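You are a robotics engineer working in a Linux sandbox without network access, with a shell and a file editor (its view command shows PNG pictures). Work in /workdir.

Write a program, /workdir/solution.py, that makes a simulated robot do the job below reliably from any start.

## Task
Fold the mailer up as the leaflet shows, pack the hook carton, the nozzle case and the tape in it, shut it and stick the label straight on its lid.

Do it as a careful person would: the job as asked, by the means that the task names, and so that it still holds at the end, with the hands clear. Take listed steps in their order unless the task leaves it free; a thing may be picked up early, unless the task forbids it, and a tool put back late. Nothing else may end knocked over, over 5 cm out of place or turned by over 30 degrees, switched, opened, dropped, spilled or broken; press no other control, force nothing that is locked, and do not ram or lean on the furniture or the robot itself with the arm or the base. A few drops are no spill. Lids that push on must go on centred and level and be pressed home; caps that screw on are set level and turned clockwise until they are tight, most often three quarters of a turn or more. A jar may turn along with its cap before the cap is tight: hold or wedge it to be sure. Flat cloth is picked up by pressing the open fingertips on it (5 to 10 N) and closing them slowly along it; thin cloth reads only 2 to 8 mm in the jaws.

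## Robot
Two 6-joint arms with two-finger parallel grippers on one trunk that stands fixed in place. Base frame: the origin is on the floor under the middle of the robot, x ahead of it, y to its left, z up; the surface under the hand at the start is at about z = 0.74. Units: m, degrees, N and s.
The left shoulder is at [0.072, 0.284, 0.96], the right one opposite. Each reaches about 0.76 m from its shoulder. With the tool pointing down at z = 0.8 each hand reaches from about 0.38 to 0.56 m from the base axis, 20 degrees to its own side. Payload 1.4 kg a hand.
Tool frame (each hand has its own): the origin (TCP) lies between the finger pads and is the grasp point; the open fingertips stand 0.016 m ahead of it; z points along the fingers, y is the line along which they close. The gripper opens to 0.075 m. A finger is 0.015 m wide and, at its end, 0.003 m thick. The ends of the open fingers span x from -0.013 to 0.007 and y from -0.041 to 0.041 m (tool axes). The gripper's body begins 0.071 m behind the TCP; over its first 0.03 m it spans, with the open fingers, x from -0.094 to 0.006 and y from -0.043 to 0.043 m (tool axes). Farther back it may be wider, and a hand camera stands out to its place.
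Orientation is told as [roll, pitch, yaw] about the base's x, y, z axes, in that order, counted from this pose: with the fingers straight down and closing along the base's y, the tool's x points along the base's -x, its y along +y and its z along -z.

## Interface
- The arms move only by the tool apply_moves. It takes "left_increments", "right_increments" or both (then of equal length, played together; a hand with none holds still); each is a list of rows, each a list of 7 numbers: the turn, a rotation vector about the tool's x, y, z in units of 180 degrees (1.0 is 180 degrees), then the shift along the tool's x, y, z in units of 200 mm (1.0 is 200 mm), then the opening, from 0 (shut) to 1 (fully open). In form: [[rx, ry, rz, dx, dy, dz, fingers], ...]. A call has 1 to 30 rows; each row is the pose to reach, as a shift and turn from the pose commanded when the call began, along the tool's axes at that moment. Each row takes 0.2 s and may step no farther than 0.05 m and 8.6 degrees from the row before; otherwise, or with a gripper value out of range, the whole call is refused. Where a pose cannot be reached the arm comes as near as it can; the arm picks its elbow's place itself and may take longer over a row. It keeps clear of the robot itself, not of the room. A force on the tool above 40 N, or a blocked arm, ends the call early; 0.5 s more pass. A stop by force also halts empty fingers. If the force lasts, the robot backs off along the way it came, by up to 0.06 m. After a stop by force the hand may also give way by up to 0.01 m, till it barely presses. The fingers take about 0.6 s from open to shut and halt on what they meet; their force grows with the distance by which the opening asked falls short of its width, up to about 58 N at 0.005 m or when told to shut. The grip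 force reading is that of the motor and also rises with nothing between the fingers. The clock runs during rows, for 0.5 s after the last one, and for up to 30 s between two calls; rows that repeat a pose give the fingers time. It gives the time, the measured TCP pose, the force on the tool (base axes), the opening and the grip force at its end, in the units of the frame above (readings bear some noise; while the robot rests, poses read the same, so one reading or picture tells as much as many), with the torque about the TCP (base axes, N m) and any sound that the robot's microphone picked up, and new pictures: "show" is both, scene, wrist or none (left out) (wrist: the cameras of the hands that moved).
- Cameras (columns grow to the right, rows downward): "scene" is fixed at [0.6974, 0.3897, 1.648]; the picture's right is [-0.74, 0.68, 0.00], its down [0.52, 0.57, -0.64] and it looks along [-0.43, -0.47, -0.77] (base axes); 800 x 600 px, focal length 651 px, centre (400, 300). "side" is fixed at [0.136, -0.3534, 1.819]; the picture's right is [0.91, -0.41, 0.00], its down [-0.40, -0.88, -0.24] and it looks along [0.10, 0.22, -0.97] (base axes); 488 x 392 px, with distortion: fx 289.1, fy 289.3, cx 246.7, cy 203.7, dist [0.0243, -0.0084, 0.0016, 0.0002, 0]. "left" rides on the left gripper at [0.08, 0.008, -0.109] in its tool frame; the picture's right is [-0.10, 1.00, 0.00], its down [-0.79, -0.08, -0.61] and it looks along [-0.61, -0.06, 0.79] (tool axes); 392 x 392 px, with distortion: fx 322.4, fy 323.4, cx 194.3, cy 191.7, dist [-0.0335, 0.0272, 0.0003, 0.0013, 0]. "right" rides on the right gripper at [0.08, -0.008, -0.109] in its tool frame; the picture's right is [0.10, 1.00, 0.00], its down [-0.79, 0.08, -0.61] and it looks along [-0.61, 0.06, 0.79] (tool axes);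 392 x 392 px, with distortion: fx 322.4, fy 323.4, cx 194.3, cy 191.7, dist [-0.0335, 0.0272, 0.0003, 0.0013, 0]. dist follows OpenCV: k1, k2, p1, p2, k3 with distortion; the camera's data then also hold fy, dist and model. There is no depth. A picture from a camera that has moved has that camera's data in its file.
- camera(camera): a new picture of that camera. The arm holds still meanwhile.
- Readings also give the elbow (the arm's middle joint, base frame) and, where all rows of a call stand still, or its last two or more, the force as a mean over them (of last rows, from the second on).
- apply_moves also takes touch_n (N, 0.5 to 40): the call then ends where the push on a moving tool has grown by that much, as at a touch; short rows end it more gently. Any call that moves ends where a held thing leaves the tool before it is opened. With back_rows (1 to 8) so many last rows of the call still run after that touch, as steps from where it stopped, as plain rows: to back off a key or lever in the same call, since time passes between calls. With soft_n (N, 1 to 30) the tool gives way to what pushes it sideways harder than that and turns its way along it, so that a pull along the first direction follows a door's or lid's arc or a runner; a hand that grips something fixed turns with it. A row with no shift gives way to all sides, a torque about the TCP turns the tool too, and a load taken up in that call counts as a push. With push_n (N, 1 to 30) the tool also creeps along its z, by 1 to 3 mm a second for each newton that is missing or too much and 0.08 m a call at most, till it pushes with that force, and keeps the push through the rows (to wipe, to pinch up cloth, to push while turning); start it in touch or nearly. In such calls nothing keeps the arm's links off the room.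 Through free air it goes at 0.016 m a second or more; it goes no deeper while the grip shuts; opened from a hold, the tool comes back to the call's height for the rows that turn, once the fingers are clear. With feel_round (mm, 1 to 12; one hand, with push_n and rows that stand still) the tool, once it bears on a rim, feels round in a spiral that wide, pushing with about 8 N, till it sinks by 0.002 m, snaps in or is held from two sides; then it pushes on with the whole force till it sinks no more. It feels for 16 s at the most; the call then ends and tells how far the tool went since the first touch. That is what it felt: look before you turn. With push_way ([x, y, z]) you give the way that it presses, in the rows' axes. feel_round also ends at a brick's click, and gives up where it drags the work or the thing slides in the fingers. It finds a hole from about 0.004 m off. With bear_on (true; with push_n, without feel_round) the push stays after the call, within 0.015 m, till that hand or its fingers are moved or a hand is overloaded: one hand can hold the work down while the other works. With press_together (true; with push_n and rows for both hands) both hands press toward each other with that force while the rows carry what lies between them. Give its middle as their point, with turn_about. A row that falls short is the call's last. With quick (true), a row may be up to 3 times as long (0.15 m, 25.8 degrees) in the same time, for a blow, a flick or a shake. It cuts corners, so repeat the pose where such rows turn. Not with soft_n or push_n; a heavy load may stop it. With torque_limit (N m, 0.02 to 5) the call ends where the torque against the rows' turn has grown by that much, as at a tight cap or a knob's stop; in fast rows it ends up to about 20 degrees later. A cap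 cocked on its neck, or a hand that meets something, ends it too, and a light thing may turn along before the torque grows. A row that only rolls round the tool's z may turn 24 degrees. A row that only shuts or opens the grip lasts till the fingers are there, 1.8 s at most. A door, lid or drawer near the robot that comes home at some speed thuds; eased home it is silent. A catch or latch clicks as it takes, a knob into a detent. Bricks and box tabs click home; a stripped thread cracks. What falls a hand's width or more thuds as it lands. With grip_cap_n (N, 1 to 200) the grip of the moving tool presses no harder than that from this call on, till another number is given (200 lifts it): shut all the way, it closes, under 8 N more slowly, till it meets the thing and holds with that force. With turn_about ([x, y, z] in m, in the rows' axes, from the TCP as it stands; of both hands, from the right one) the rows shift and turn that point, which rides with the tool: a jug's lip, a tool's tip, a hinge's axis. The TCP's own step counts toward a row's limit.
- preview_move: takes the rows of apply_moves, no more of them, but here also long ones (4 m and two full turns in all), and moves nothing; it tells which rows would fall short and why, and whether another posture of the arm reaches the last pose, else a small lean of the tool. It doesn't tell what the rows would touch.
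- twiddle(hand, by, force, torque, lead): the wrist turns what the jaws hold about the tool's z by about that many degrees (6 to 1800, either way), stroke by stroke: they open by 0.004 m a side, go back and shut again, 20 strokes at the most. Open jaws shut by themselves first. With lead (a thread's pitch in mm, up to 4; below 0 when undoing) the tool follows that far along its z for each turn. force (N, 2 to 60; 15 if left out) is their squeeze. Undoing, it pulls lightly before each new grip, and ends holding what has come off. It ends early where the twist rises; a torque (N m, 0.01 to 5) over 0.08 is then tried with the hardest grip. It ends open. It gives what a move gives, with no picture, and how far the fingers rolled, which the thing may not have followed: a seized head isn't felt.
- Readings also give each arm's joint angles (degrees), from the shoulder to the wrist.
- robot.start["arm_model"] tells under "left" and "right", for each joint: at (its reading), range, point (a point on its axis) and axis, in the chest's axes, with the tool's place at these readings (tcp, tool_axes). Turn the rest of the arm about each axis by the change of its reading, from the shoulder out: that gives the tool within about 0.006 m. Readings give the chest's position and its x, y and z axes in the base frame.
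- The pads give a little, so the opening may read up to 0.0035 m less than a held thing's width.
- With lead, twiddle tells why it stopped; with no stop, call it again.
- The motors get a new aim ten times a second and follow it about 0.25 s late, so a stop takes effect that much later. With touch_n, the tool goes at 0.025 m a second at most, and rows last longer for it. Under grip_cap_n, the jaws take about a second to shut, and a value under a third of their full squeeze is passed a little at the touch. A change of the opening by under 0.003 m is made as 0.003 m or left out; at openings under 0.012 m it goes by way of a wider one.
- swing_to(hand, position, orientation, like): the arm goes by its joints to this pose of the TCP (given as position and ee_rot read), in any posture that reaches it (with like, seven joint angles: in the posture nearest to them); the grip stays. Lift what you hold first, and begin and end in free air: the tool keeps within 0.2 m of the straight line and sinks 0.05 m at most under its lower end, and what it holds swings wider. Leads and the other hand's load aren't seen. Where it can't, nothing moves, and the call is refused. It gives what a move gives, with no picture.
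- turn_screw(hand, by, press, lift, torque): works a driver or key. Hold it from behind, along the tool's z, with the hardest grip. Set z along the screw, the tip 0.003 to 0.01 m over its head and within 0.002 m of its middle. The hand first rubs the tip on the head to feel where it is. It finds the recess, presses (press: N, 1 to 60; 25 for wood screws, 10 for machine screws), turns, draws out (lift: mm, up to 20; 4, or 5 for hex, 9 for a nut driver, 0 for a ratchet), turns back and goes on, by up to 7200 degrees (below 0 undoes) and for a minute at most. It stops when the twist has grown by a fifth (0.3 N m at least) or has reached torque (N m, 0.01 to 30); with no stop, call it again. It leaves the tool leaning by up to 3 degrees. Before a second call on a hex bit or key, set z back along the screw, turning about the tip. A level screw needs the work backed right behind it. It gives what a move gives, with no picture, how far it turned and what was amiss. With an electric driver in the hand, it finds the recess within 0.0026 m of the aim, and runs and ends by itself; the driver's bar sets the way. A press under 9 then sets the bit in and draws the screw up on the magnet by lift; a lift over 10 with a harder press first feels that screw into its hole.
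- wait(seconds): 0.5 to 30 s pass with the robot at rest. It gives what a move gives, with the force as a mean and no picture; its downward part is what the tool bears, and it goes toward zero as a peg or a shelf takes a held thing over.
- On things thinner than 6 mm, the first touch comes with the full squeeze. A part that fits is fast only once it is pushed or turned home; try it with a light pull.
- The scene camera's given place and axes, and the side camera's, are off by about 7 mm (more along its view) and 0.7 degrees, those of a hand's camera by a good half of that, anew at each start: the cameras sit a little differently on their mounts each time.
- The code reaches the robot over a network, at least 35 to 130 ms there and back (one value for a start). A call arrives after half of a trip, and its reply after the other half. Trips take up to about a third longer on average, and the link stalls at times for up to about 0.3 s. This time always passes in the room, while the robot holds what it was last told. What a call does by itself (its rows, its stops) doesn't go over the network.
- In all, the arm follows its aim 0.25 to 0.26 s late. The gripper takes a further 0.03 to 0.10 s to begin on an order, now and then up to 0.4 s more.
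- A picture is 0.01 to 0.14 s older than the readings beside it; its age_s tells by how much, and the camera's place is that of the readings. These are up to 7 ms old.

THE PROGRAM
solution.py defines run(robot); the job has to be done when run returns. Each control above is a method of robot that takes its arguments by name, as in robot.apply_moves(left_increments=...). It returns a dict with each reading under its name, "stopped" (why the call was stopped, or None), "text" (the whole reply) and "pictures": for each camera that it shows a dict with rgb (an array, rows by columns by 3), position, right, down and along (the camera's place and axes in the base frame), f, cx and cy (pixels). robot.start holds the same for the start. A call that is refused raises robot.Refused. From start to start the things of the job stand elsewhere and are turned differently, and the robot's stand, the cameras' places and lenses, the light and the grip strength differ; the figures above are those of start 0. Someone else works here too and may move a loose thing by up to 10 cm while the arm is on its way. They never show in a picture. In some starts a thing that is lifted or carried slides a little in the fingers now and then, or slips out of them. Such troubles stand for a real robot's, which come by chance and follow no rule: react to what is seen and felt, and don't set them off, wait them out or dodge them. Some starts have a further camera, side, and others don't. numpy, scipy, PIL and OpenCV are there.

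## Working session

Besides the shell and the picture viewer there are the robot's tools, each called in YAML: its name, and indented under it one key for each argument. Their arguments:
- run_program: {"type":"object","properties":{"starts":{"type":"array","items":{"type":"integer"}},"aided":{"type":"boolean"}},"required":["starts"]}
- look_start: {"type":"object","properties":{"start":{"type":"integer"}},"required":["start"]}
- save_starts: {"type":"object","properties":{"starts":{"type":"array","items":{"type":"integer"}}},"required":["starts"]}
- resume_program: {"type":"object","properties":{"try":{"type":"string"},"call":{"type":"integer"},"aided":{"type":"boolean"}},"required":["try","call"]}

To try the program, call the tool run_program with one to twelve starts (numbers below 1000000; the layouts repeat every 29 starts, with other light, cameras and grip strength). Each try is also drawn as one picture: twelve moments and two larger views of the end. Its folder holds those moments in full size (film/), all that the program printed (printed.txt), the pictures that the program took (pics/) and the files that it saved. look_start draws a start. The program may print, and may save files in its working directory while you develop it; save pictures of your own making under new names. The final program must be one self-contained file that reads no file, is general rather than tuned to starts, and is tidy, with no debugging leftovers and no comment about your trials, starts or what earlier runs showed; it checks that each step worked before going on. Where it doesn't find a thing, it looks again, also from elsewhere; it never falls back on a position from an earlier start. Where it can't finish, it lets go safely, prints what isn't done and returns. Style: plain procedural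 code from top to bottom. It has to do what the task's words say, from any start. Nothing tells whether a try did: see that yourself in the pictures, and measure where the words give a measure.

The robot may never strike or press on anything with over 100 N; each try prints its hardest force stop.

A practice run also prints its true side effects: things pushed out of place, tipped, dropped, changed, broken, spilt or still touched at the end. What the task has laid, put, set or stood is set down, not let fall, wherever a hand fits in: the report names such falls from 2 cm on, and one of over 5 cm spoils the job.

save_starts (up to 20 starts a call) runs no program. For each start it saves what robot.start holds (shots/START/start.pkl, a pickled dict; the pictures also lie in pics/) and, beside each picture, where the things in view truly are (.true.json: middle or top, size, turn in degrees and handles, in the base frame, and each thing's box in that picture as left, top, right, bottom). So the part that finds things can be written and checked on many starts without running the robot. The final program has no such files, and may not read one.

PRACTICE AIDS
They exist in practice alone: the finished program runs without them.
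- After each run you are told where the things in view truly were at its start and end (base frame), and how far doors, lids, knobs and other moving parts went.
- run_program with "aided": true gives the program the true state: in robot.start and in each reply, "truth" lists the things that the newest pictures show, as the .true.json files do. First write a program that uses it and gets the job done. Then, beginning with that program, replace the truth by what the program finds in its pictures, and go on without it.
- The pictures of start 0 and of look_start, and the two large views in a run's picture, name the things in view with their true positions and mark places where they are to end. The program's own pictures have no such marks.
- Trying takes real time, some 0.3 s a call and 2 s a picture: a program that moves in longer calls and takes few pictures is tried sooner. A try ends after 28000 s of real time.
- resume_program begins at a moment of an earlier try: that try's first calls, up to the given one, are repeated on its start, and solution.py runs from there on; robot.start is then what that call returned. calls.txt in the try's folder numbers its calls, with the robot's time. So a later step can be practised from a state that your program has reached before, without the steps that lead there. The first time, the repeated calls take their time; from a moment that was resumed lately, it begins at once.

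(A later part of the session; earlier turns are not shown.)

```bash
cd /workdir && ls && ls runs | tail -15 && cat mk.sh && cat src/a_base.py
```

```text
__pycache__
dev
mk.sh
pics
runs
shots
solution.py
src
start0
v
068_start28
069_start28
070_start28
071_start28
072_start28
073_start28
074_start28
075_start28
076_start28
077_start28
078_start28
079_start28
080_start28
081_start28
082_start28
#!/bin/bash
cd /workdir; cat src/*.py dev/devlib.py ${1:-dev/e1.py} > solution.py; python3 -m py_compile solution.py
"""Fold a roll-end mailer, pack three things in it, shut it and label it.

Lengths are in metres unless a name or comment says mm; angles are in degrees.
The mailer's frame has its origin on the table under the middle of the base panel,
u toward the lid, v to the left and z up.
"""
import re
from collections import namedtuple
from types import SimpleNamespace

import cv2
import numpy as np
from scipy.ndimage import map_coordinates
from scipy.optimize import least_squares
from scipy.spatial.transform import Rotation

HANDS = ("left", "right")
SIGN = {"left": 1, "right": -1}
OTHER = {"left": "right", "right": "left"}
TABLE = 0.74
JAW = 0.075
STIFFNESS = 2.7  # of an arm against an upward push, N per mm
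X, Y, Z = np.eye(3)
DOWN = np.diag([-1.0, 1.0, -1.0])
TIP = np.array([0.0, 0.0, 0.016])
LIMITS = np.array([[-148, 173], [-88, 118], [25, 175], [-88, 88], [2, 178], [-118, 118]], float)
UPPER_ARM, FOREARM, WRIST_LINK = 0.264, (0.245, 0.06), 0.074
WRIST = np.array([-0.044, 0.0, -0.1663])

S = SimpleNamespace()


class Failed(Exception):
    """A step that did not work and cannot be made good."""


# ---------------------------------------------------------------- geometry

def turn(axis, degrees):
    """Rotation matrix about a unit axis."""
    return cv2.Rodrigues(np.asarray(axis, float) * np.radians(degrees))[0]


def turn_of(R):
    """Rotation vector of a matrix, in degrees."""
    return Rotation.from_matrix(R).as_rotvec(degrees=True)


def unit(v):
    return np.asarray(v, float) / np.linalg.norm(v)


def from_angles(angles):
    return Rotation.from_euler("xyz", angles, degrees=True).as_matrix() @ DOWN


# ---------------------------------------------------------------- arms

def joints(hand, p, R):
    """Joint angles for a tool pose, or None beyond the arm's length."""
    s = SIGN[hand]
    wrist = p + R @ WRIST - [0.06, 0.3 * s, 0.96]
    heading = np.arctan2(wrist[1], wrist[0])
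    out = np.array([np.cos(heading), np.sin(heading), 0.0])
    across = np.array([-out[1], out[0], 0.0])
    pitch = np.arctan2(R[:, 2] @ out, R[2, 2]) % (2 * np.pi)
    link = np.sin(pitch) * out + np.cos(pitch) * Z
    hinge = np.cos(pitch) * -out + np.sin(pitch) * Z
    end = wrist - WRIST_LINK * link
    r, h, fore = end @ out - 0.02, end[2], np.hypot(*FOREARM)
    cosine = (r * r + h * h - UPPER_ARM ** 2 - fore ** 2) / (2 * UPPER_ARM * fore)
    if abs(cosine) > 1:
        return None
    bend = np.arccos(cosine)
    shoulder = np.arctan2(r, h) - np.arctan2(fore * np.sin(bend), UPPER_ARM + fore * np.cos(bend))
    elbow = bend + np.arctan2(FOREARM[1], FOREARM[0])
    lean = np.pi / 2 + s * np.arcsin(np.clip(R[:, 2] @ across, -1, 1))
    roll = s * np.arctan2(-R[:, 1] @ hinge, -R[:, 0] @ hinge)
    return np.degrees([-s * heading, shoulder, elbow, pitch - shoulder - elbow, lean, roll])


def tool_pose(hand, q):
    s = SIGN[hand]
    R = turn(Z, -s * q[0])
    p = np.array([0.06, 0.3 * s, 0.96]) + 0.02 * R[:, 0]
    R = R @ turn(Y, q[1])
    p = p + UPPER_ARM * R[:, 2]
    R = R @ turn(Y, q[2])
    p = p + R @ [-FOREARM[1], 0, FOREARM[0]]
    R = R @ turn(Y, q[3])
    p = p + WRIST_LINK * R[:, 2]
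    R = R @ turn(X, -s * (q[4] - 90)) @ turn(Z, -s * q[5])
    return p - R @ WRIST, R


def room(hand, p, R):
    """Degrees left to the nearest joint limit at this pose."""
    q = joints(hand, p, R)
    return -90.0 if q is None else min((q - LIMITS[:, 0]).min(), (LIMITS[:, 1] - q).min())


def true_pose(hand, p, R, errors=None):
    """Where the tool really is when the motors read this pose.

    The errors are six joint offsets, a shift of the arm's foot (mm) and the sag of two joints.
    """
    e = S.errors[hand] if errors is None else errors
    q = joints(hand, p, R)
    if q is None:
        return p, R
    q = q + e[:6]
    q[2] += e[9] * np.sin(np.radians(q[1] + q[2]))
    q[3] += e[10] * np.sin(np.radians(q[1] + q[2] + q[3]))
    p, R = tool_pose(hand, q)
    return p + e[6:9] / 1000, R


def read_pose(hand, p, R):
    """The pose to command so that the tool really gets to this one."""
    aim_p, aim_R = p, R
    for _ in range(3):
        got_p, got_R = true_pose(hand, aim_p, aim_R)
        aim_p, aim_R = aim_p + p - got_p, R @ got_R.T @ aim_R
    return aim_p, Rotation.from_matrix(aim_R).as_matrix()


def reading(hand):
    return np.array(S.last[hand + "_position"]), from_angles(S.last[hand + "_ee_rot"])


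def where(hand):
    """The true pose of the TCP now."""
    return true_pose(hand, *reading(hand))


def aim(hand):
    """The true pose that the hand was last sent to."""
    return true_pose(hand, *S.command[hand])


def rows_between(ways, step, swing):
    """Cut each hand's list of (place, axes, opening) into equally many short rows."""
    rows = {hand: [] for hand in ways}
    now = {hand: aim(hand) for hand in ways}
    for index in range(max(len(way) for way in ways.values())):
        goal = {hand: way[min(index, len(way) - 1)] for hand, way in ways.items()}
        shift = {hand: goal[hand][0] - now[hand][0] for hand in ways}
        spin = {hand: turn_of(goal[hand][1] @ now[hand][1].T) for hand in ways}
        count = max(max(np.linalg.norm(shift[h]) / step, np.linalg.norm(spin[h]) / swing) for h in ways)
        count = max(1, int(np.ceil(count - 0.01)))
        for hand in ways:
            for part in np.arange(1, count + 1) / count:
                pose = now[hand][0] + part * shift[hand], turn(spin[hand], part) @ now[hand][1]
                rows[hand].append((*read_pose(hand, *pose), goal[hand][2]))
            now[hand] = goal[hand][:2]
    return rows


def send(rows, **options):
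    """One call of up to 30 rows; tells whether a hand fell short."""
    increments = {}
    for hand in rows:
        p0, R0 = S.command[hand]
        increments[hand + "_increments"] = [
            [*(turn_of(R0.T @ R) / 180), *(R0.T @ (p - p0) / 0.2), float(np.clip(opening / JAW, 0, 1))]
            for p, R, opening in rows[hand]]
    S.last = S.robot.apply_moves(**increments, **options)
    S.heard += re.findall(r"click|thud", S.last["text"])
    fell_short = False
    for hand in rows:
        p, R, S.opening[hand] = rows[hand][-1]
        short = hand + " hand out of reach" in S.last["text"]
        S.command[hand] = reading(hand) if S.last["stopped"] or short else (p, R)
        fell_short |= short
    return fell_short


def move(ways, step=0.035, swing=7.5, rest=0, holding=False, **options):
    """Take one or both hands through their waypoints; False if they stopped or fell short.

    Card that slips off the fingers ends a call; unless a thing is being held, the move then goes on.
    """
    rows = rows_between(ways, step, swing)
    rows = {hand: way + way[-1:] * rest for hand, way in rows.items()}
    while all(rows.values()):
        fell_short = send({hand: way[:30] for hand, way in rows.items()}, **options)
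        slipped = re.search(r"row (\d+).*left the tool", S.last["stopped"] or "")
        if slipped and not holding and not fell_short:
            ahead = {hand: way[int(slipped[1]) - 1:] for hand, way in rows.items()}
            rows = rows_between({hand: [(*true_pose(hand, p, R), opening) for p, R, opening in way]
                                 for hand, way in ahead.items()}, step, swing)
        elif S.last["stopped"] or fell_short:
            return False
        else:
            rows = {hand: way[30:] for hand, way in rows.items()}
    return True


def go(hand, p, R, opening=None, **options):
    return move({hand: [(p, R, S.opening[hand] if opening is None else opening)]}, **options)


def park_pose(hand):
    return np.array([0.29, 0.38 * SIGN[hand], 0.97]), DOWN, S.opening[hand]


def begin(robot):
    S.robot, S.last, S.heard = robot, robot.start, []
    S.command = {hand: reading(hand) for hand in HANDS}
    S.opening = {hand: S.last[hand + "_opening"] for hand in HANDS}
    S.errors = {hand: np.zeros(17) for hand in HANDS}
    S.fixed = {name: camera_of(picture) for name, picture in robot.start["pictures"].items() if name not in HANDS}
    S.mount = {}
    for hand in HANDS:
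        camera, (p, R) = camera_of(robot.start["pictures"][hand]), reading(hand)
        S.mount[hand] = camera._replace(p=R.T @ (camera.p - p), R=R.T @ camera.R)
```

```bash
cd /workdir && cat src/c_frame.py src/d_model.py src/e_walls.py
```

```text
# ---------------------------------------------------------------- poses in the mailer's frame

def stance(yaw=0.0, ahead=0.0, out=0.0):
    """Axes of the left tool in the mailer's frame.

    From pointing down with the camera toward the robot, it is turned about the vertical (90 puts the camera
    inward), leans outward and then points so far ahead.
    """
    return turn(Y, -ahead) @ turn(X, -out) @ turn(Z, yaw) @ DOWN


def at(hand, point, axes, opening=0.0, finger=0):
    """Waypoint that puts the fingertips (or with finger 1 or -1, that one's pad) at a point.

    Point and opening are in mm. All is told as for the left hand and mirrored for the right.
    """
    origin, frame = frame_of(S.pose)
    mirror = np.diag([1, SIGN[hand], 1])
    p = (np.array(point) - finger * opening / 2 * axes[:, 1]) / 1000 - axes @ TIP
    return origin + frame @ mirror @ p, frame @ mirror @ axes @ mirror, opening / 1000


def trace(hand, way, **options):
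    """Take the fingertips along waypoints, each given as for at()."""
    return move({hand: [at(hand, *stop) for stop in way]}, **options)


def polar(angle, along, above=0.0):
    """Level distance from a crease and height of a point on a panel that is folded up by this angle."""
    c, s = np.cos(np.radians(angle)), np.sin(np.radians(angle))
    return along * c - above * s, 1.5 + along * s + above * c




def lag(hand):
    """How far the fingertips are held back from where they were sent (mm, told as for the left hand)."""
    (p, R), (aim_p, aim_R) = where(hand), aim(hand)
    return frame_of(S.pose)[1].T @ (p + R @ TIP - aim_p - aim_R @ TIP) * 1000 * [1, SIGN[hand], 1]


def hold(hand, u, v, axes, opening=0.0):
    """Pin the card to the table with the fingertips."""
    trace(hand, [((u, v, 60), axes, opening), ((u, v, 14), axes, opening)])
    trace(hand, [((u, v, -2), axes, opening)], step=0.006)


def lift_edge(hand, u, v, length, top=48, opening=55):
    """Pry a flat side panel off the table: one pad pushes on its cut edge and takes it up briskly by friction.

    While the edge is on the pad it holds the fingers back, which tells that it came along.
    """
    def pad(out, z):
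        return (u, v + out, z), stance(0, 3, 8), opening, 1

    trace(hand, [pad(10, 50)])
    for push in (14, 17, 11, 20):
        trace(hand, [pad(10, 12)])
        trace(hand, [pad(10, -5)], step=0.005)
        floor = lag(hand)[2] - 5
        trace(hand, [pad(9, floor - 0.5), pad(-push, floor - 0.5)], step=0.005)
        arc = [polar(angle, length) for angle in np.linspace(0, top, 4)[1:]]
        trace(hand, [pad(out - length - push, floor + z - 2.5) for out, z in arc], step=0.02)
        held = lag(hand)[1] > 6.5
        trace(hand, [pad(12, 45)])
        if held:
            return
    raise Failed("a panel does not come off the table")


def pause(seconds):
    S.last = S.robot.wait(seconds=seconds)
# ---------------------------------------------------------------- the mailer as hinged panels

def both_sides(half):
    return half + [(u, -v) for u, v in half[::-1]]


# Each panel: the one it hangs on, the way from its crease to its end, how far out that crease lies, and its
# outline in the flat blank (mm). Side panels are given for the left and mirrored.
MIDDLE_PANELS = {
    "front": ("base", (-1, 0), 54, both_sides([(-54, 90), (-118.5, 90), (-118.5, 10), (-113, 8.5), (-109.5, 4)])),
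    "back": ("base", (1, 0), 54, both_sides([(54, 90), (118.5, 90)])),
    "lid": ("back", (1, 0), 118.5, both_sides([(118.5, 82.5), (223, 82.5)])),
    "flap": ("lid", (1, 0), 223, both_sides([(223, 77.5), (263, 77.5), (272.6, 74.4), (279.5, 67.4), (282.8, 58)]))}
SIDE_PANELS = {
    "front ear": ("front", 90, [(-116.5, 90), (-114.8, 115.3), (-100.6, 139.5), (-60, 139.5), (-56, 90)]),
    "back ear": ("back", 90, [(56, 90), (60, 139.5), (100.6, 139.5), (114.8, 115.3), (116.5, 90)]),
    "wing": ("lid", 82.5, [(120, 82.5), (127.4, 102.8), (135.4, 113.6), (148.6, 126.4), (165.3, 138), (196.8, 138),
                           (217, 82.5)]),
    "outer": ("base", 93.3, [(-55.1, 93.3), (-55.1, 158.4), (55.1, 158.4), (55.1, 93.3)]),
    "top": ("outer", 158.4, [(-51.2, 158.4), (-51.2, 165.1), (51.2, 165.1), (51.2, 158.4)]),
    "inner": ("top", 165.1, [(-51, 165.1), (-47.8, 227.3), (47.8, 227.3), (51, 165.1)])}
PANELS = {"base": (None, None, 0, both_sides([(-54, 93.3), (54, 93.3)])), **MIDDLE_PANELS}
for _hand in HANDS:
    for _name, (_parent, _crease, _outline) in SIDE_PANELS.items():
        PANELS[_hand + " " + _name] = (_parent if _parent in PANELS else _hand + " " + _parent, (0, SIGN[_hand]),
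                                       _crease, [(u, v * SIGN[_hand]) for u, v in _outline[::SIGN[_hand]]])


def placings(folds):
    """For each panel the turn and shift (mm) that take it from the flat blank to its place in the mailer's frame."""
    placed = {"base": (np.eye(3), np.zeros(3))}
    for name, (parent, way, crease, _) in list(PANELS.items())[1:]:
        R, p = placed[parent]
        hinge = np.array([way[0] * crease, way[1] * crease, 1.5])
        fold = turn([way[1], -way[0], 0], folds.get(name, 0))
        placed[name] = R @ fold, p + R @ (hinge - fold @ hinge)
    return placed


def grip(panel, folds, uv, slant, opening=0.0):
    """Stop that pinches a left panel at a point of the flat blank.

    Seen on the flat blank, the hand comes from the left, or by the slant from the lid's side.
    """
    R, p = placings(folds)[panel]
    back = R @ [np.sin(np.radians(slant)), np.cos(np.radians(slant)), 0]
    return R @ np.r_[uv, 1.5] + p, np.column_stack([np.cross(R[:, 2], back), -R[:, 2], -back]), opening
# ---------------------------------------------------------------- front and back wall

def ear_grip(wall, angle, bend, slant, opening=0.0, back=0.0):
    """Stop that pinches the ear of the front or back wall, the hand slanting toward the wall's upper edge."""
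    s = 1 if wall == "back" else -1
    uv = np.array([92 * s, 113]) + back * turn(Z, -s * slant)[:2, 1]
    return grip("left %s ear" % wall, {wall: angle, "left %s ear" % wall: bend}, uv, s * slant, opening)


def carry(hand, way, **options):
    """Go through (mailer's pose, stop) pairs, taking the mailer along."""
    waypoints = []
    for pose, stop in way:
        S.pose = np.array(pose, float)
        waypoints.append(at(hand, *stop))
    move({hand: waypoints}, **options)


def park(hand):
    go(hand, *park_pose(hand), step=0.045)


def take_ear(wall, slant):
    """Pry the right ear of a flat wall off the table and pinch it."""
    u = 78 if wall == "back" else -78
    pin = stance(-90, 5 if wall == "back" else 15, 20)
    hold("left", u, 55, pin)
    locate()
    lift_edge("right", u, 139.5, 49.5)
    point, axes, _ = ear_grip(wall, 0, 45, slant)
    trace("right", [(point + [0, 55, 35], axes, 34), (point + [0, 52, 0], axes, 34)])
    trace("right", [(point, axes, 34)], step=0.015)
    trace("right", [(point, axes, 0)], rest=3)
    trace("left", [((u, 55, 70), pin)])
    park("left")


def raise_back_wall(y):
    trace("right", [ear_grip("back", angle, 50, 0) for angle in (0, 15, 30, 42, 54)], step=0.015)
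    carry("right", [((0.35, y, -15), ear_grip("back", 54, 50, 0))], step=0.015)
    pause(2)
    trace("right", [ear_grip("back", 40, 45, 0), ear_grip("back", 26, 34, 0)], step=0.015)
    trace("right", [ear_grip("back", 26, 34, 0, 20)], rest=2)
    locate()
    trace("right", [ear_grip("back", 24, 40, 40, 20)])
    trace("right", [ear_grip("back", 24, 40, 40)], rest=3)
    way = [((x, y, yaw), ear_grip("back", angle, bend, 40)) for angle, bend, x, yaw in [
        (40, 48, 0.35, -12), (60, 40, 0.36, -8), (80, 20, 0.38, -4), (100, 0, 0.39, 0), (120, -8, 0.39, 0),
        (135, -12, 0.39, 0), (143, -13, 0.39, 0)]]
    carry("right", way, step=0.015)
    pause(3)
    carry("right", way[:2:-1] + [((0.43, y, 18), ear_grip("back", 86, 10, 40))], step=0.015)
    trace("right", [ear_grip("back", 86, 10, 40, 25)], rest=3)
    trace("right", [ear_grip("back", 86, 10, 40, 25, 55)])
    trace("right", [((20, 190, 110), stance(0, 3, 8), 55)])
    locate()


FRONT_GRIP = np.array([-54.0, 55, 48]), stance(-90, 0, 22)


def raise_front_wall(y):
    way = [((x, y, yaw), ear_grip("front", angle, bend, 45)) for angle, bend, x, yaw in [
        (30, 45, 0.43, 18), (60, 30, 0.41, 15), (80, 15, 0.39, 14), (100, 3, 0.37, 14), (120, -6, 0.35, 18)]]
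    carry("right", way, step=0.015)
    pause(5)
    carry("right", [way[-2], ((0.39, y, 0), ear_grip("front", 92, 15, 45))], step=0.015)
    locate()
    point, axes = FRONT_GRIP
    trace("left", [(point - 60 * axes[:, 2], axes, 45)])
    trace("left", [(point, axes, 45)], step=0.02)
    trace("left", [(point, axes, 0)], rest=3)
```

```bash
cd /workdir && cat src/f_sides.py src/g_pack.py src/h_lid.py
```

```text
# ---------------------------------------------------------------- ears and side walls

def bear_down(hand, force):
    """Lower the hand till it presses on the mailer with about that force."""
    for _ in range(5):
        missing = force / STIFFNESS - lag(hand)[2]
        if missing < 1:
            break
        p, R = aim(hand)
        go(hand, p - Z * missing / 1000, R, step=0.005)


def let_go(hand, opening, back):
    """Take the load off, open the jaws so wide and draw them back so far (mm)."""
    p, R = where(hand)
    go(hand, p, R)
    go(hand, p, R, opening / 1000, rest=2, grip_cap_n=200)
    go(hand, p - R[:, 2] * back / 1000, R)


def turned(hand, point, axis, angle):
    """Waypoint that turns the hand about a line of the mailer's frame."""
    origin, frame = frame_of(S.pose)
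    centre, spin, (p, R) = origin + frame @ point / 1000, turn(frame @ axis, angle), aim(hand)
    return centre + spin @ (p - centre), spin @ R, S.opening[hand]


def tilt_front_wall(hand, angle):
    move({hand: [turned(hand, [-54, 0, 1.5], Y, angle - S.folds["front"])]}, swing=3)
    S.folds["front"] = angle


def shift_mailer(hand, pose):
    """Slide the mailer, which this hand holds, to a new pose."""
    p, R = where(hand)
    go(hand, p, R)
    spin = turn(Z, pose[2] - S.pose[2])
    go(hand, frame_of(pose)[0] + spin @ (p - frame_of(S.pose)[0]), spin @ R, step=0.015, swing=4)
    S.pose = np.array(pose, float)
    go(hand, *where(hand))


def take_front_wall(hand):
    angle = S.folds["front"]
    ahead, z = polar(angle, 46.5)
    point, axes = np.array([-54 - ahead, 60, z]), stance(-90, 90 - angle, 26)
    trace(hand, [(point - 60 * axes[:, 2] + [0, 0, 50], axes, 45), (point - 50 * axes[:, 2], axes, 45)])
    trace(hand, [(point, axes, 45)], step=0.02)
    trace(hand, [(point, axes, 0)], rest=3)


def insist(hand, stop, most=30):
    """Make up for what the arm gives under a springy load at this stop."""
    for _ in range(2):
        extra = -lag(hand)
        trace(hand, [(stop[0] + extra * min(1, most / np.linalg.norm(extra)), *stop[1:])], step=0.01)


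EAR_STANCES = {"back": {0: (0, 0, 52), 45: (5, 5, 56), 80: (20, 32, 48), 105: (22, 48, 30), 138: (15, 48, 28)},
               "front": {0: (-45, 20, 20), 45: (0, 25, 35), 90: (-15, 28, 35), 138: (-60, 10, 45)}}


def fold_ear(hand, wall, peak=146):
    """Push an ear round from behind with the shut fingertips, so far that it springs back to square.

    They slide toward the ear's end meanwhile, so that their friction keeps the wall drawn upright.
    """
    def stop(bend, along, off=5):
        R, p = placings({wall: upright, "left %s ear" % wall: bend})["left %s ear" % wall]
        stances = EAR_STANCES[wall]
        angles = [np.interp(bend, list(stances), column) for column in zip(*stances.values())]
        return R @ [85 if wall == "back" else -83, 90 + along, -off] + p, stance(*angles), 0

    upright = S.folds[wall] if wall == "front" else (S.folds[wall] + 85) / 2
    first = min(S.folds["%s %s ear" % (hand, wall)], 60)
    point, axes, _ = stop(first, 30, off=22)
    trace(hand, [(point + [0, 40, 70], axes), (point + [0, 35, 5], axes), (point, axes)])
    way = [stop(bend, np.interp(bend, [0, 70, peak], [32, 28, 40])) for bend in np.linspace(first, peak, 10)]
    trace(hand, way, step=0.015)
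    insist(hand, way[-1])
    pause(3)
    trace(hand, [stop(125, 43), stop(105, 48), stop(90, 52), stop(70, 45, off=14)], step=0.015)
    point, axes, _ = stop(70, 45, off=14)
    trace(hand, [(point + [0, 45, 60], axes)])


def on_inner_wall(outer, roll, along, u=0.0):
    """Point on the outer face of the left inner wall, so far from its crease."""
    R, p = placings({"left outer": outer, "left top": roll / 2, "left inner": roll / 2})["left inner"]
    return R @ [u, 165.1 + along, 0] + p


def leaning(out, ahead):
    """Axes of a tool that points ahead and keeps its pads level along u."""
    return turn(X, -out) @ stance(0, ahead)


def raise_side(hand):
    """Take the flat side panel up by its cut edge and crease its outer wall, which springs half way back."""
    def edge(out, z):
        return (0, 227.3 + out, z), stance(0, 3, 8), 55, 1

    def face(outer, roll, along, out, ahead, opening):
        return on_inner_wall(outer, roll, along) + [0, 0, floor - 1], leaning(out, ahead), opening, 1

    trace(hand, [((20, 220, 130), stance(0, 3, 25), 55), edge(10, 50), edge(10, 12)])
    trace(hand, [edge(10, -5)], step=0.005)
    floor = lag(hand)[2] - 5
    trace(hand, [edge(9, floor - 0.5), edge(-14, floor - 0.5)], step=0.005)
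    trace(hand, [face(3, 10, 48, 8, 3, 55), face(8, 20, 48, 12, 3, 55), face(15, 25, 48, 20, 3, 55)], step=0.02)
    rep("edge", hand)
    trace(hand, [face(30, 30, 48, 35, 10, 55), face(45, 30, 48, 40, 15, 50), face(60, 30, 48, 40, 20, 45),
                 face(75, 30, 48, 40, 25, 45), face(90, 35, 48, 40, 25, 45)], step=0.02)
    trace(hand, [face(60, 20, 48, 40, 20, 45), face(30, 10, 55, 45, 15, 55), face(25, 0, 90, 45, 15, 55)], step=0.02)


def pinch_ears(hand):
    """Stand the back wall up by its ear, then take both ears of this side where their ends meet.

    A light pinch that slides down them draws the back wall the rest of the way.
    """
    def on_ear(angle, v, opening, back=0):
        R, p = placings({"back": angle})["back"]
        axes = turn(Y, 90 - angle) @ leaning(0, 44)
        return R @ [81, v, 23] + p - back * axes[:, 2], axes, opening

    axes, angle = leaning(0, 40), S.folds["back"]
    trace(hand, [((0, 190, 170), leaning(20, 25), 28), ((-5, 94, 130), leaning(0, 30), 28)])
    if angle < 80:
        trace(hand, [on_ear(angle, 94, 28, 60)])
        trace(hand, [on_ear(angle, 94, 28)], step=0.02)
        trace(hand, [on_ear(angle, 91, 0)], rest=3)
        trace(hand, [on_ear(a, 90, 0) for a in np.linspace(angle, 92, 5)[1:]])
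        peek("standing", hand, hand)
        trace(hand, [on_ear(88, 92, 28)], rest=2)
        locate("stood")
    else:
        trace(hand, [((14, 94, 80), axes, 28)])
    trace(hand, [((11, 93, 22), axes, 28)], step=0.015)
    trace(hand, [((11, 90, 22), axes, 0)], rest=6, grip_cap_n=8)
    peek("light", hand, hand)
    level = where(hand)[0][2] - (86.5 - S.folds["back"]) / 900
    for _ in range(6):
        missing = where(hand)[0][2] - level
        if missing < 0.001:
            break
        go(hand, aim(hand)[0] - Z * (missing + 0.001), aim(hand)[1], step=0.004)
        rep("   step", hand)
    locate("slid")
    go(hand, *aim(hand), rest=3, grip_cap_n=200)
    bear_down(hand, 19)
    peek("firm", hand, hand)


def roll_side(hand):
    """Roll the side wall over the ears and squeeze it. A light pinch that slides down then draws the tabs home."""
    def face(outer, roll, out, ahead, opening):
        axes = leaning(out, ahead)
        return on_inner_wall(outer, roll, 45, -10) + 3 * axes[:, 1], axes, opening, -1

    axes = leaning(0, 28)
    trace(hand, [((-10, 235, 110), leaning(40, 15), 0), ((-10, 230, 60), leaning(50, 15), 0)])
    trace(hand, [face(25, 5, 50, 15, 0), face(45, 15, 50, 15, 0), face(70, 20, 45, 20, 0), face(90, 35, 35, 28, 0),
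                 face(90, 60, 20, 28, 0), face(90, 85, 0, 28, 10)], step=0.02)
    peek("over", hand, hand)
    trace(hand, [((-10, 42, 72), axes, 70, -1)], rest=1)
    peek("open", hand, hand)
    trace(hand, [((-10, v, z), axes, opening, -1) for v, z, opening in ((43, 58, 68), (49, 43, 56))], step=0.008)
    peek("half", hand, hand)
    trace(hand, [((-8, v, z), axes, opening, -1) for v, z, opening in ((59, 31, 42), (73, 22, 26))], step=0.008)
    peek("rolled", hand, hand)
    trace(hand, [((-8, 90, 24), axes, 0)], rest=3)
    peek("squeezed", hand, hand)
    trace(hand, [((-8, 90, 22), axes, 0)], rest=3, grip_cap_n=10)
    peek("light", hand, hand)
    trace(hand, [((-8, 90, 2), axes, 0)], step=0.004)
    clicked = "click" in S.last["text"]
    peek("slid", hand, hand)
    return clicked


def hold_side(hand):
    """Pinch the finished side wall, the hand leaning well back out of the other one's way."""
    axes = leaning(0, 44)
    trace(hand, [((-5, 90, 20), leaning(0, 28), 24)], rest=2, grip_cap_n=200)
    trace(hand, [((8, 90, 22), axes, 24)])
    trace(hand, [((8, 90, 22), axes, 0)], rest=3)
    bear_down(hand, 19)


def prepare_side(hand):
    trace(hand, [((60, 200, 130), stance(0, 0, 30), 0)])
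    fold_ear(hand, "back")
    locate("back ear")
    fold_ear(hand, "front")
    locate("front ear")
    raise_side(hand)
    locate("raised")
# ---------------------------------------------------------------- packing

# Length and width of each thing, and where along v it goes (mm).
GOODS = {"hook carton": (75, 48, 52), "nozzle case": (62, 40, 1), "tape": (49, 49, -52)}


def choose_grasp(name, centre, yaw):
    """Hand's yaw and lean for a thing, and whether it is taken by its ends."""
    heading = np.degrees(np.arctan2(centre[1] + 0.3, centre[0] - 0.06))
    yaws = [heading + k for k in (0, 20, -20, 40, -40, 65, -65, 90, -90)] if name == "tape" else [yaw, yaw + 180]
    choices = [(y, lean, False) for lean in (32, 36, 40, 44) for y in yaws]
    if name == "nozzle case":
        choices += [(y + 90, lean, True) for lean in (32, 36, 40) for y in yaws]
    for hand_yaw, lean, by_ends in choices:
        R = turn(Z, hand_yaw) @ stance(0, lean)
        if all(room("right", *read_pose("right", centre + Z * up + 0.004 * R[:, 2] - R @ TIP, R)) > 3 for up in (0, 0.05)):
            return hand_yaw, lean, by_ends
    raise Failed("the %s is out of reach" % name)


def pick(name, centre, yaw):
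    """Take a thing gently by two sides and lift it."""
    hand_yaw, lean, by_ends = choose_grasp(name, centre, yaw)
    width = GOODS[name][0 if by_ends else 1] / 1000
    R, opening = turn(Z, hand_yaw) @ stance(0, lean), min(JAW, width + 0.022)
    p = centre + turn(Z, hand_yaw) @ [0.004, 0, -0.002] - R @ TIP
    move({"right": [(p + Z * 0.05 - 0.04 * R[:, 2], R, opening), (p + Z * 0.025, R, opening)]})
    go("right", p, R, step=0.008)
    go("right", p, R, 0, rest=6, grip_cap_n=12)
    rep("gripped", "right"); print("grip", S.last["right_grip_force"], hand_yaw, lean, by_ends)
    go("right", p + Z * 0.05, R, step=0.015, holding=True)
    return lean, by_ends


def put_in(name, lean, by_ends):
    """Set the held thing on the mailer's floor. Beside a wall the hand leans away from it."""
    v, width = -GOODS[name][2], GOODS[name][0 if by_ends else 1]
    axes = stance(-90, 0, lean) if by_ends else leaning(-v / 4.7, lean)
    u, z = 0 if by_ends else lean * 1.3 - 33, 14
    p, R = aim("right")
    move({"right": [(np.r_[p[:2] - 0.1 * unit(p[:2] - [0.06, -0.3]), TABLE + 0.13], R, 0),
                    at("right", (u - 12, v * 0.6, 110), axes)]}, holding=True)
    trace("right", [((u, v * 0.7, 60), axes), ((u, v, 25), axes)], step=0.015, holding=True)
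    trace("right", [((u, v, z), axes)], step=0.005)
    rep("down", "right")
    trace("right", [((u, v, z), axes, width + 6)], rest=2)
    trace("right", [((u, v, 32), axes, width + 6)], step=0.008)
    trace("right", [((u - 3, v * 0.7, 60), axes, width + 6), ((u - 15, v * 0.6, 115), axes, width + 6)])
# ---------------------------------------------------------------- the lid

# Where and at what slant each hand takes its wing: unlike, so that the wrists pass each other.
WING_GRIPS = {"left": ((190, 118), 62), "right": ((182, 119), 52)}


def on_lid(lid, flap, u, v):
    """Point on the outer face of the lid or its flap, from its place on the flat blank."""
    R, p = placings({"back": 90, "lid": lid, "flap": flap})["lid" if u < 223 else "flap"]
    return R @ [u, v, 0] + p


def tuck_wings():
    """Pinch both wings, fold them square and tip the lid till they are inside the side walls.

    The right hand then presses the lid on down, which creases it so that it keeps the wings in.
    """
    def stop(hand, lid, bend, opening=0, off=(0, 0, 0)):
        point, axes, _ = grip("left wing", {"back": S.folds["back"], "lid": lid, "left wing": bend}, *WING_GRIPS[hand])
        return point + off, axes, opening

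    def both(*states, **options):
        move({hand: [at(hand, *stop(hand, *state)) for state in states] for hand in HANDS}, **options)

    both((0, -5, 45, (0, 45, 15)))
    both((0, -5, 45), step=0.02)
    both((0, -5), rest=3, grip_cap_n=200)
    S.pose = np.array([0.44, np.clip(S.pose[1], -0.03, 0.03), 0])
    both((0, 0), step=0.015)
    both(*[(0, bend) for bend in np.linspace(0, 91, 8)])
    both(*[(lid, 91, 0, -Z) for lid in (8, 16, 24, 32, 41)], swing=4)
    peek("41", "scene", *HANDS)
    trace("right", [stop("right", 41, 90, 12)], rest=2)
    trace("right", [stop("right", 41, 90, 12, (-42, 0, 5)), stop("right", 30, 90, 12, (-45, 60, 25))])
    trace("left", [stop("left", 46, 90, 0, -Z)], swing=4)
    S.pose[:2] += lag("left")[:2] / 1000
    axes = stance(-90, 0, 30)
    trace("right", [((-10, 150, 180), axes), ((15, 45, 165), axes), (on_lid(30, 0, 200, 40), axes)])
    trace("right", [(on_lid(40, 0, 200, 40), axes)], step=0.01)
    peek("touch", "scene", *HANDS)
    trace("left", [stop("left", 46, 90, 12)], rest=2)
    trace("left", [stop("left", 46, 90, 12, (-45, 0, 0)), stop("left", 40, 90, 12, (-50, 50, 10))])
    trace("left", [((15, 115, 100), RIM_STANCE), ((15, 89, 80), RIM_STANCE)])
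    trace("left", [((15, 89, 66), RIM_STANCE)], step=0.005)
    bear_down("left", 20)
    peek("rim", "left", *HANDS)
    trace("right", [(on_lid(lid, 0, 200, 40), axes) for lid in (52, 60)], step=0.015)
    peek("60", "right", *HANDS)
    trace("right", [((5, 40, 160), axes), ((-20, 10, 215), stance(0, 5, 15))])


RIM_STANCE = stance(-30, 10, 28)


def tuck_flap():
    """Fold the flap down with the shut fingertips and lead it in behind the front wall, then press the lid home.

    Their friction keeps the lid up meanwhile.
    """
    def stop(lid, flap):
        return on_lid(lid, flap, 267, -35), leaning(12, np.clip(lid + flap - 100, 5, 48))

    trace("right", [stop(28, 0)])
    for lid, flap in ((50, 0), (48, 25), (47, 50), (47, 75), (47, 100), (48, 125), (56, 122), (63, 120)):
        trace("right", [stop(lid, flap)], step=0.008)
        peek("%d %d" % (lid, flap), "right", "right")
    point, axes = stop(63, 120)
    trace("right", [(point + [-25, 0, 20], axes), (point + [-25, 0, 70], axes)], step=0.015)
    peek("out", "right", *HANDS)
    axes = leaning(15, 5)
    trace("right", [((-20, 0, 160), axes)])
    trace("right", [(on_lid(lid, 0, 208, 0), axes) for lid in (50, 60, 70, 80, 90)], step=0.012)
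    peek("shut", "right", "right")
    bear_down("right", 12)
    peek("pressed", "right", "right")
    trace("right", [((-35, 0, 130), axes)])
    trace("left", [((15, 110, 130), RIM_STANCE)])
    move({hand: [park_pose(hand)] for hand in HANDS})
```

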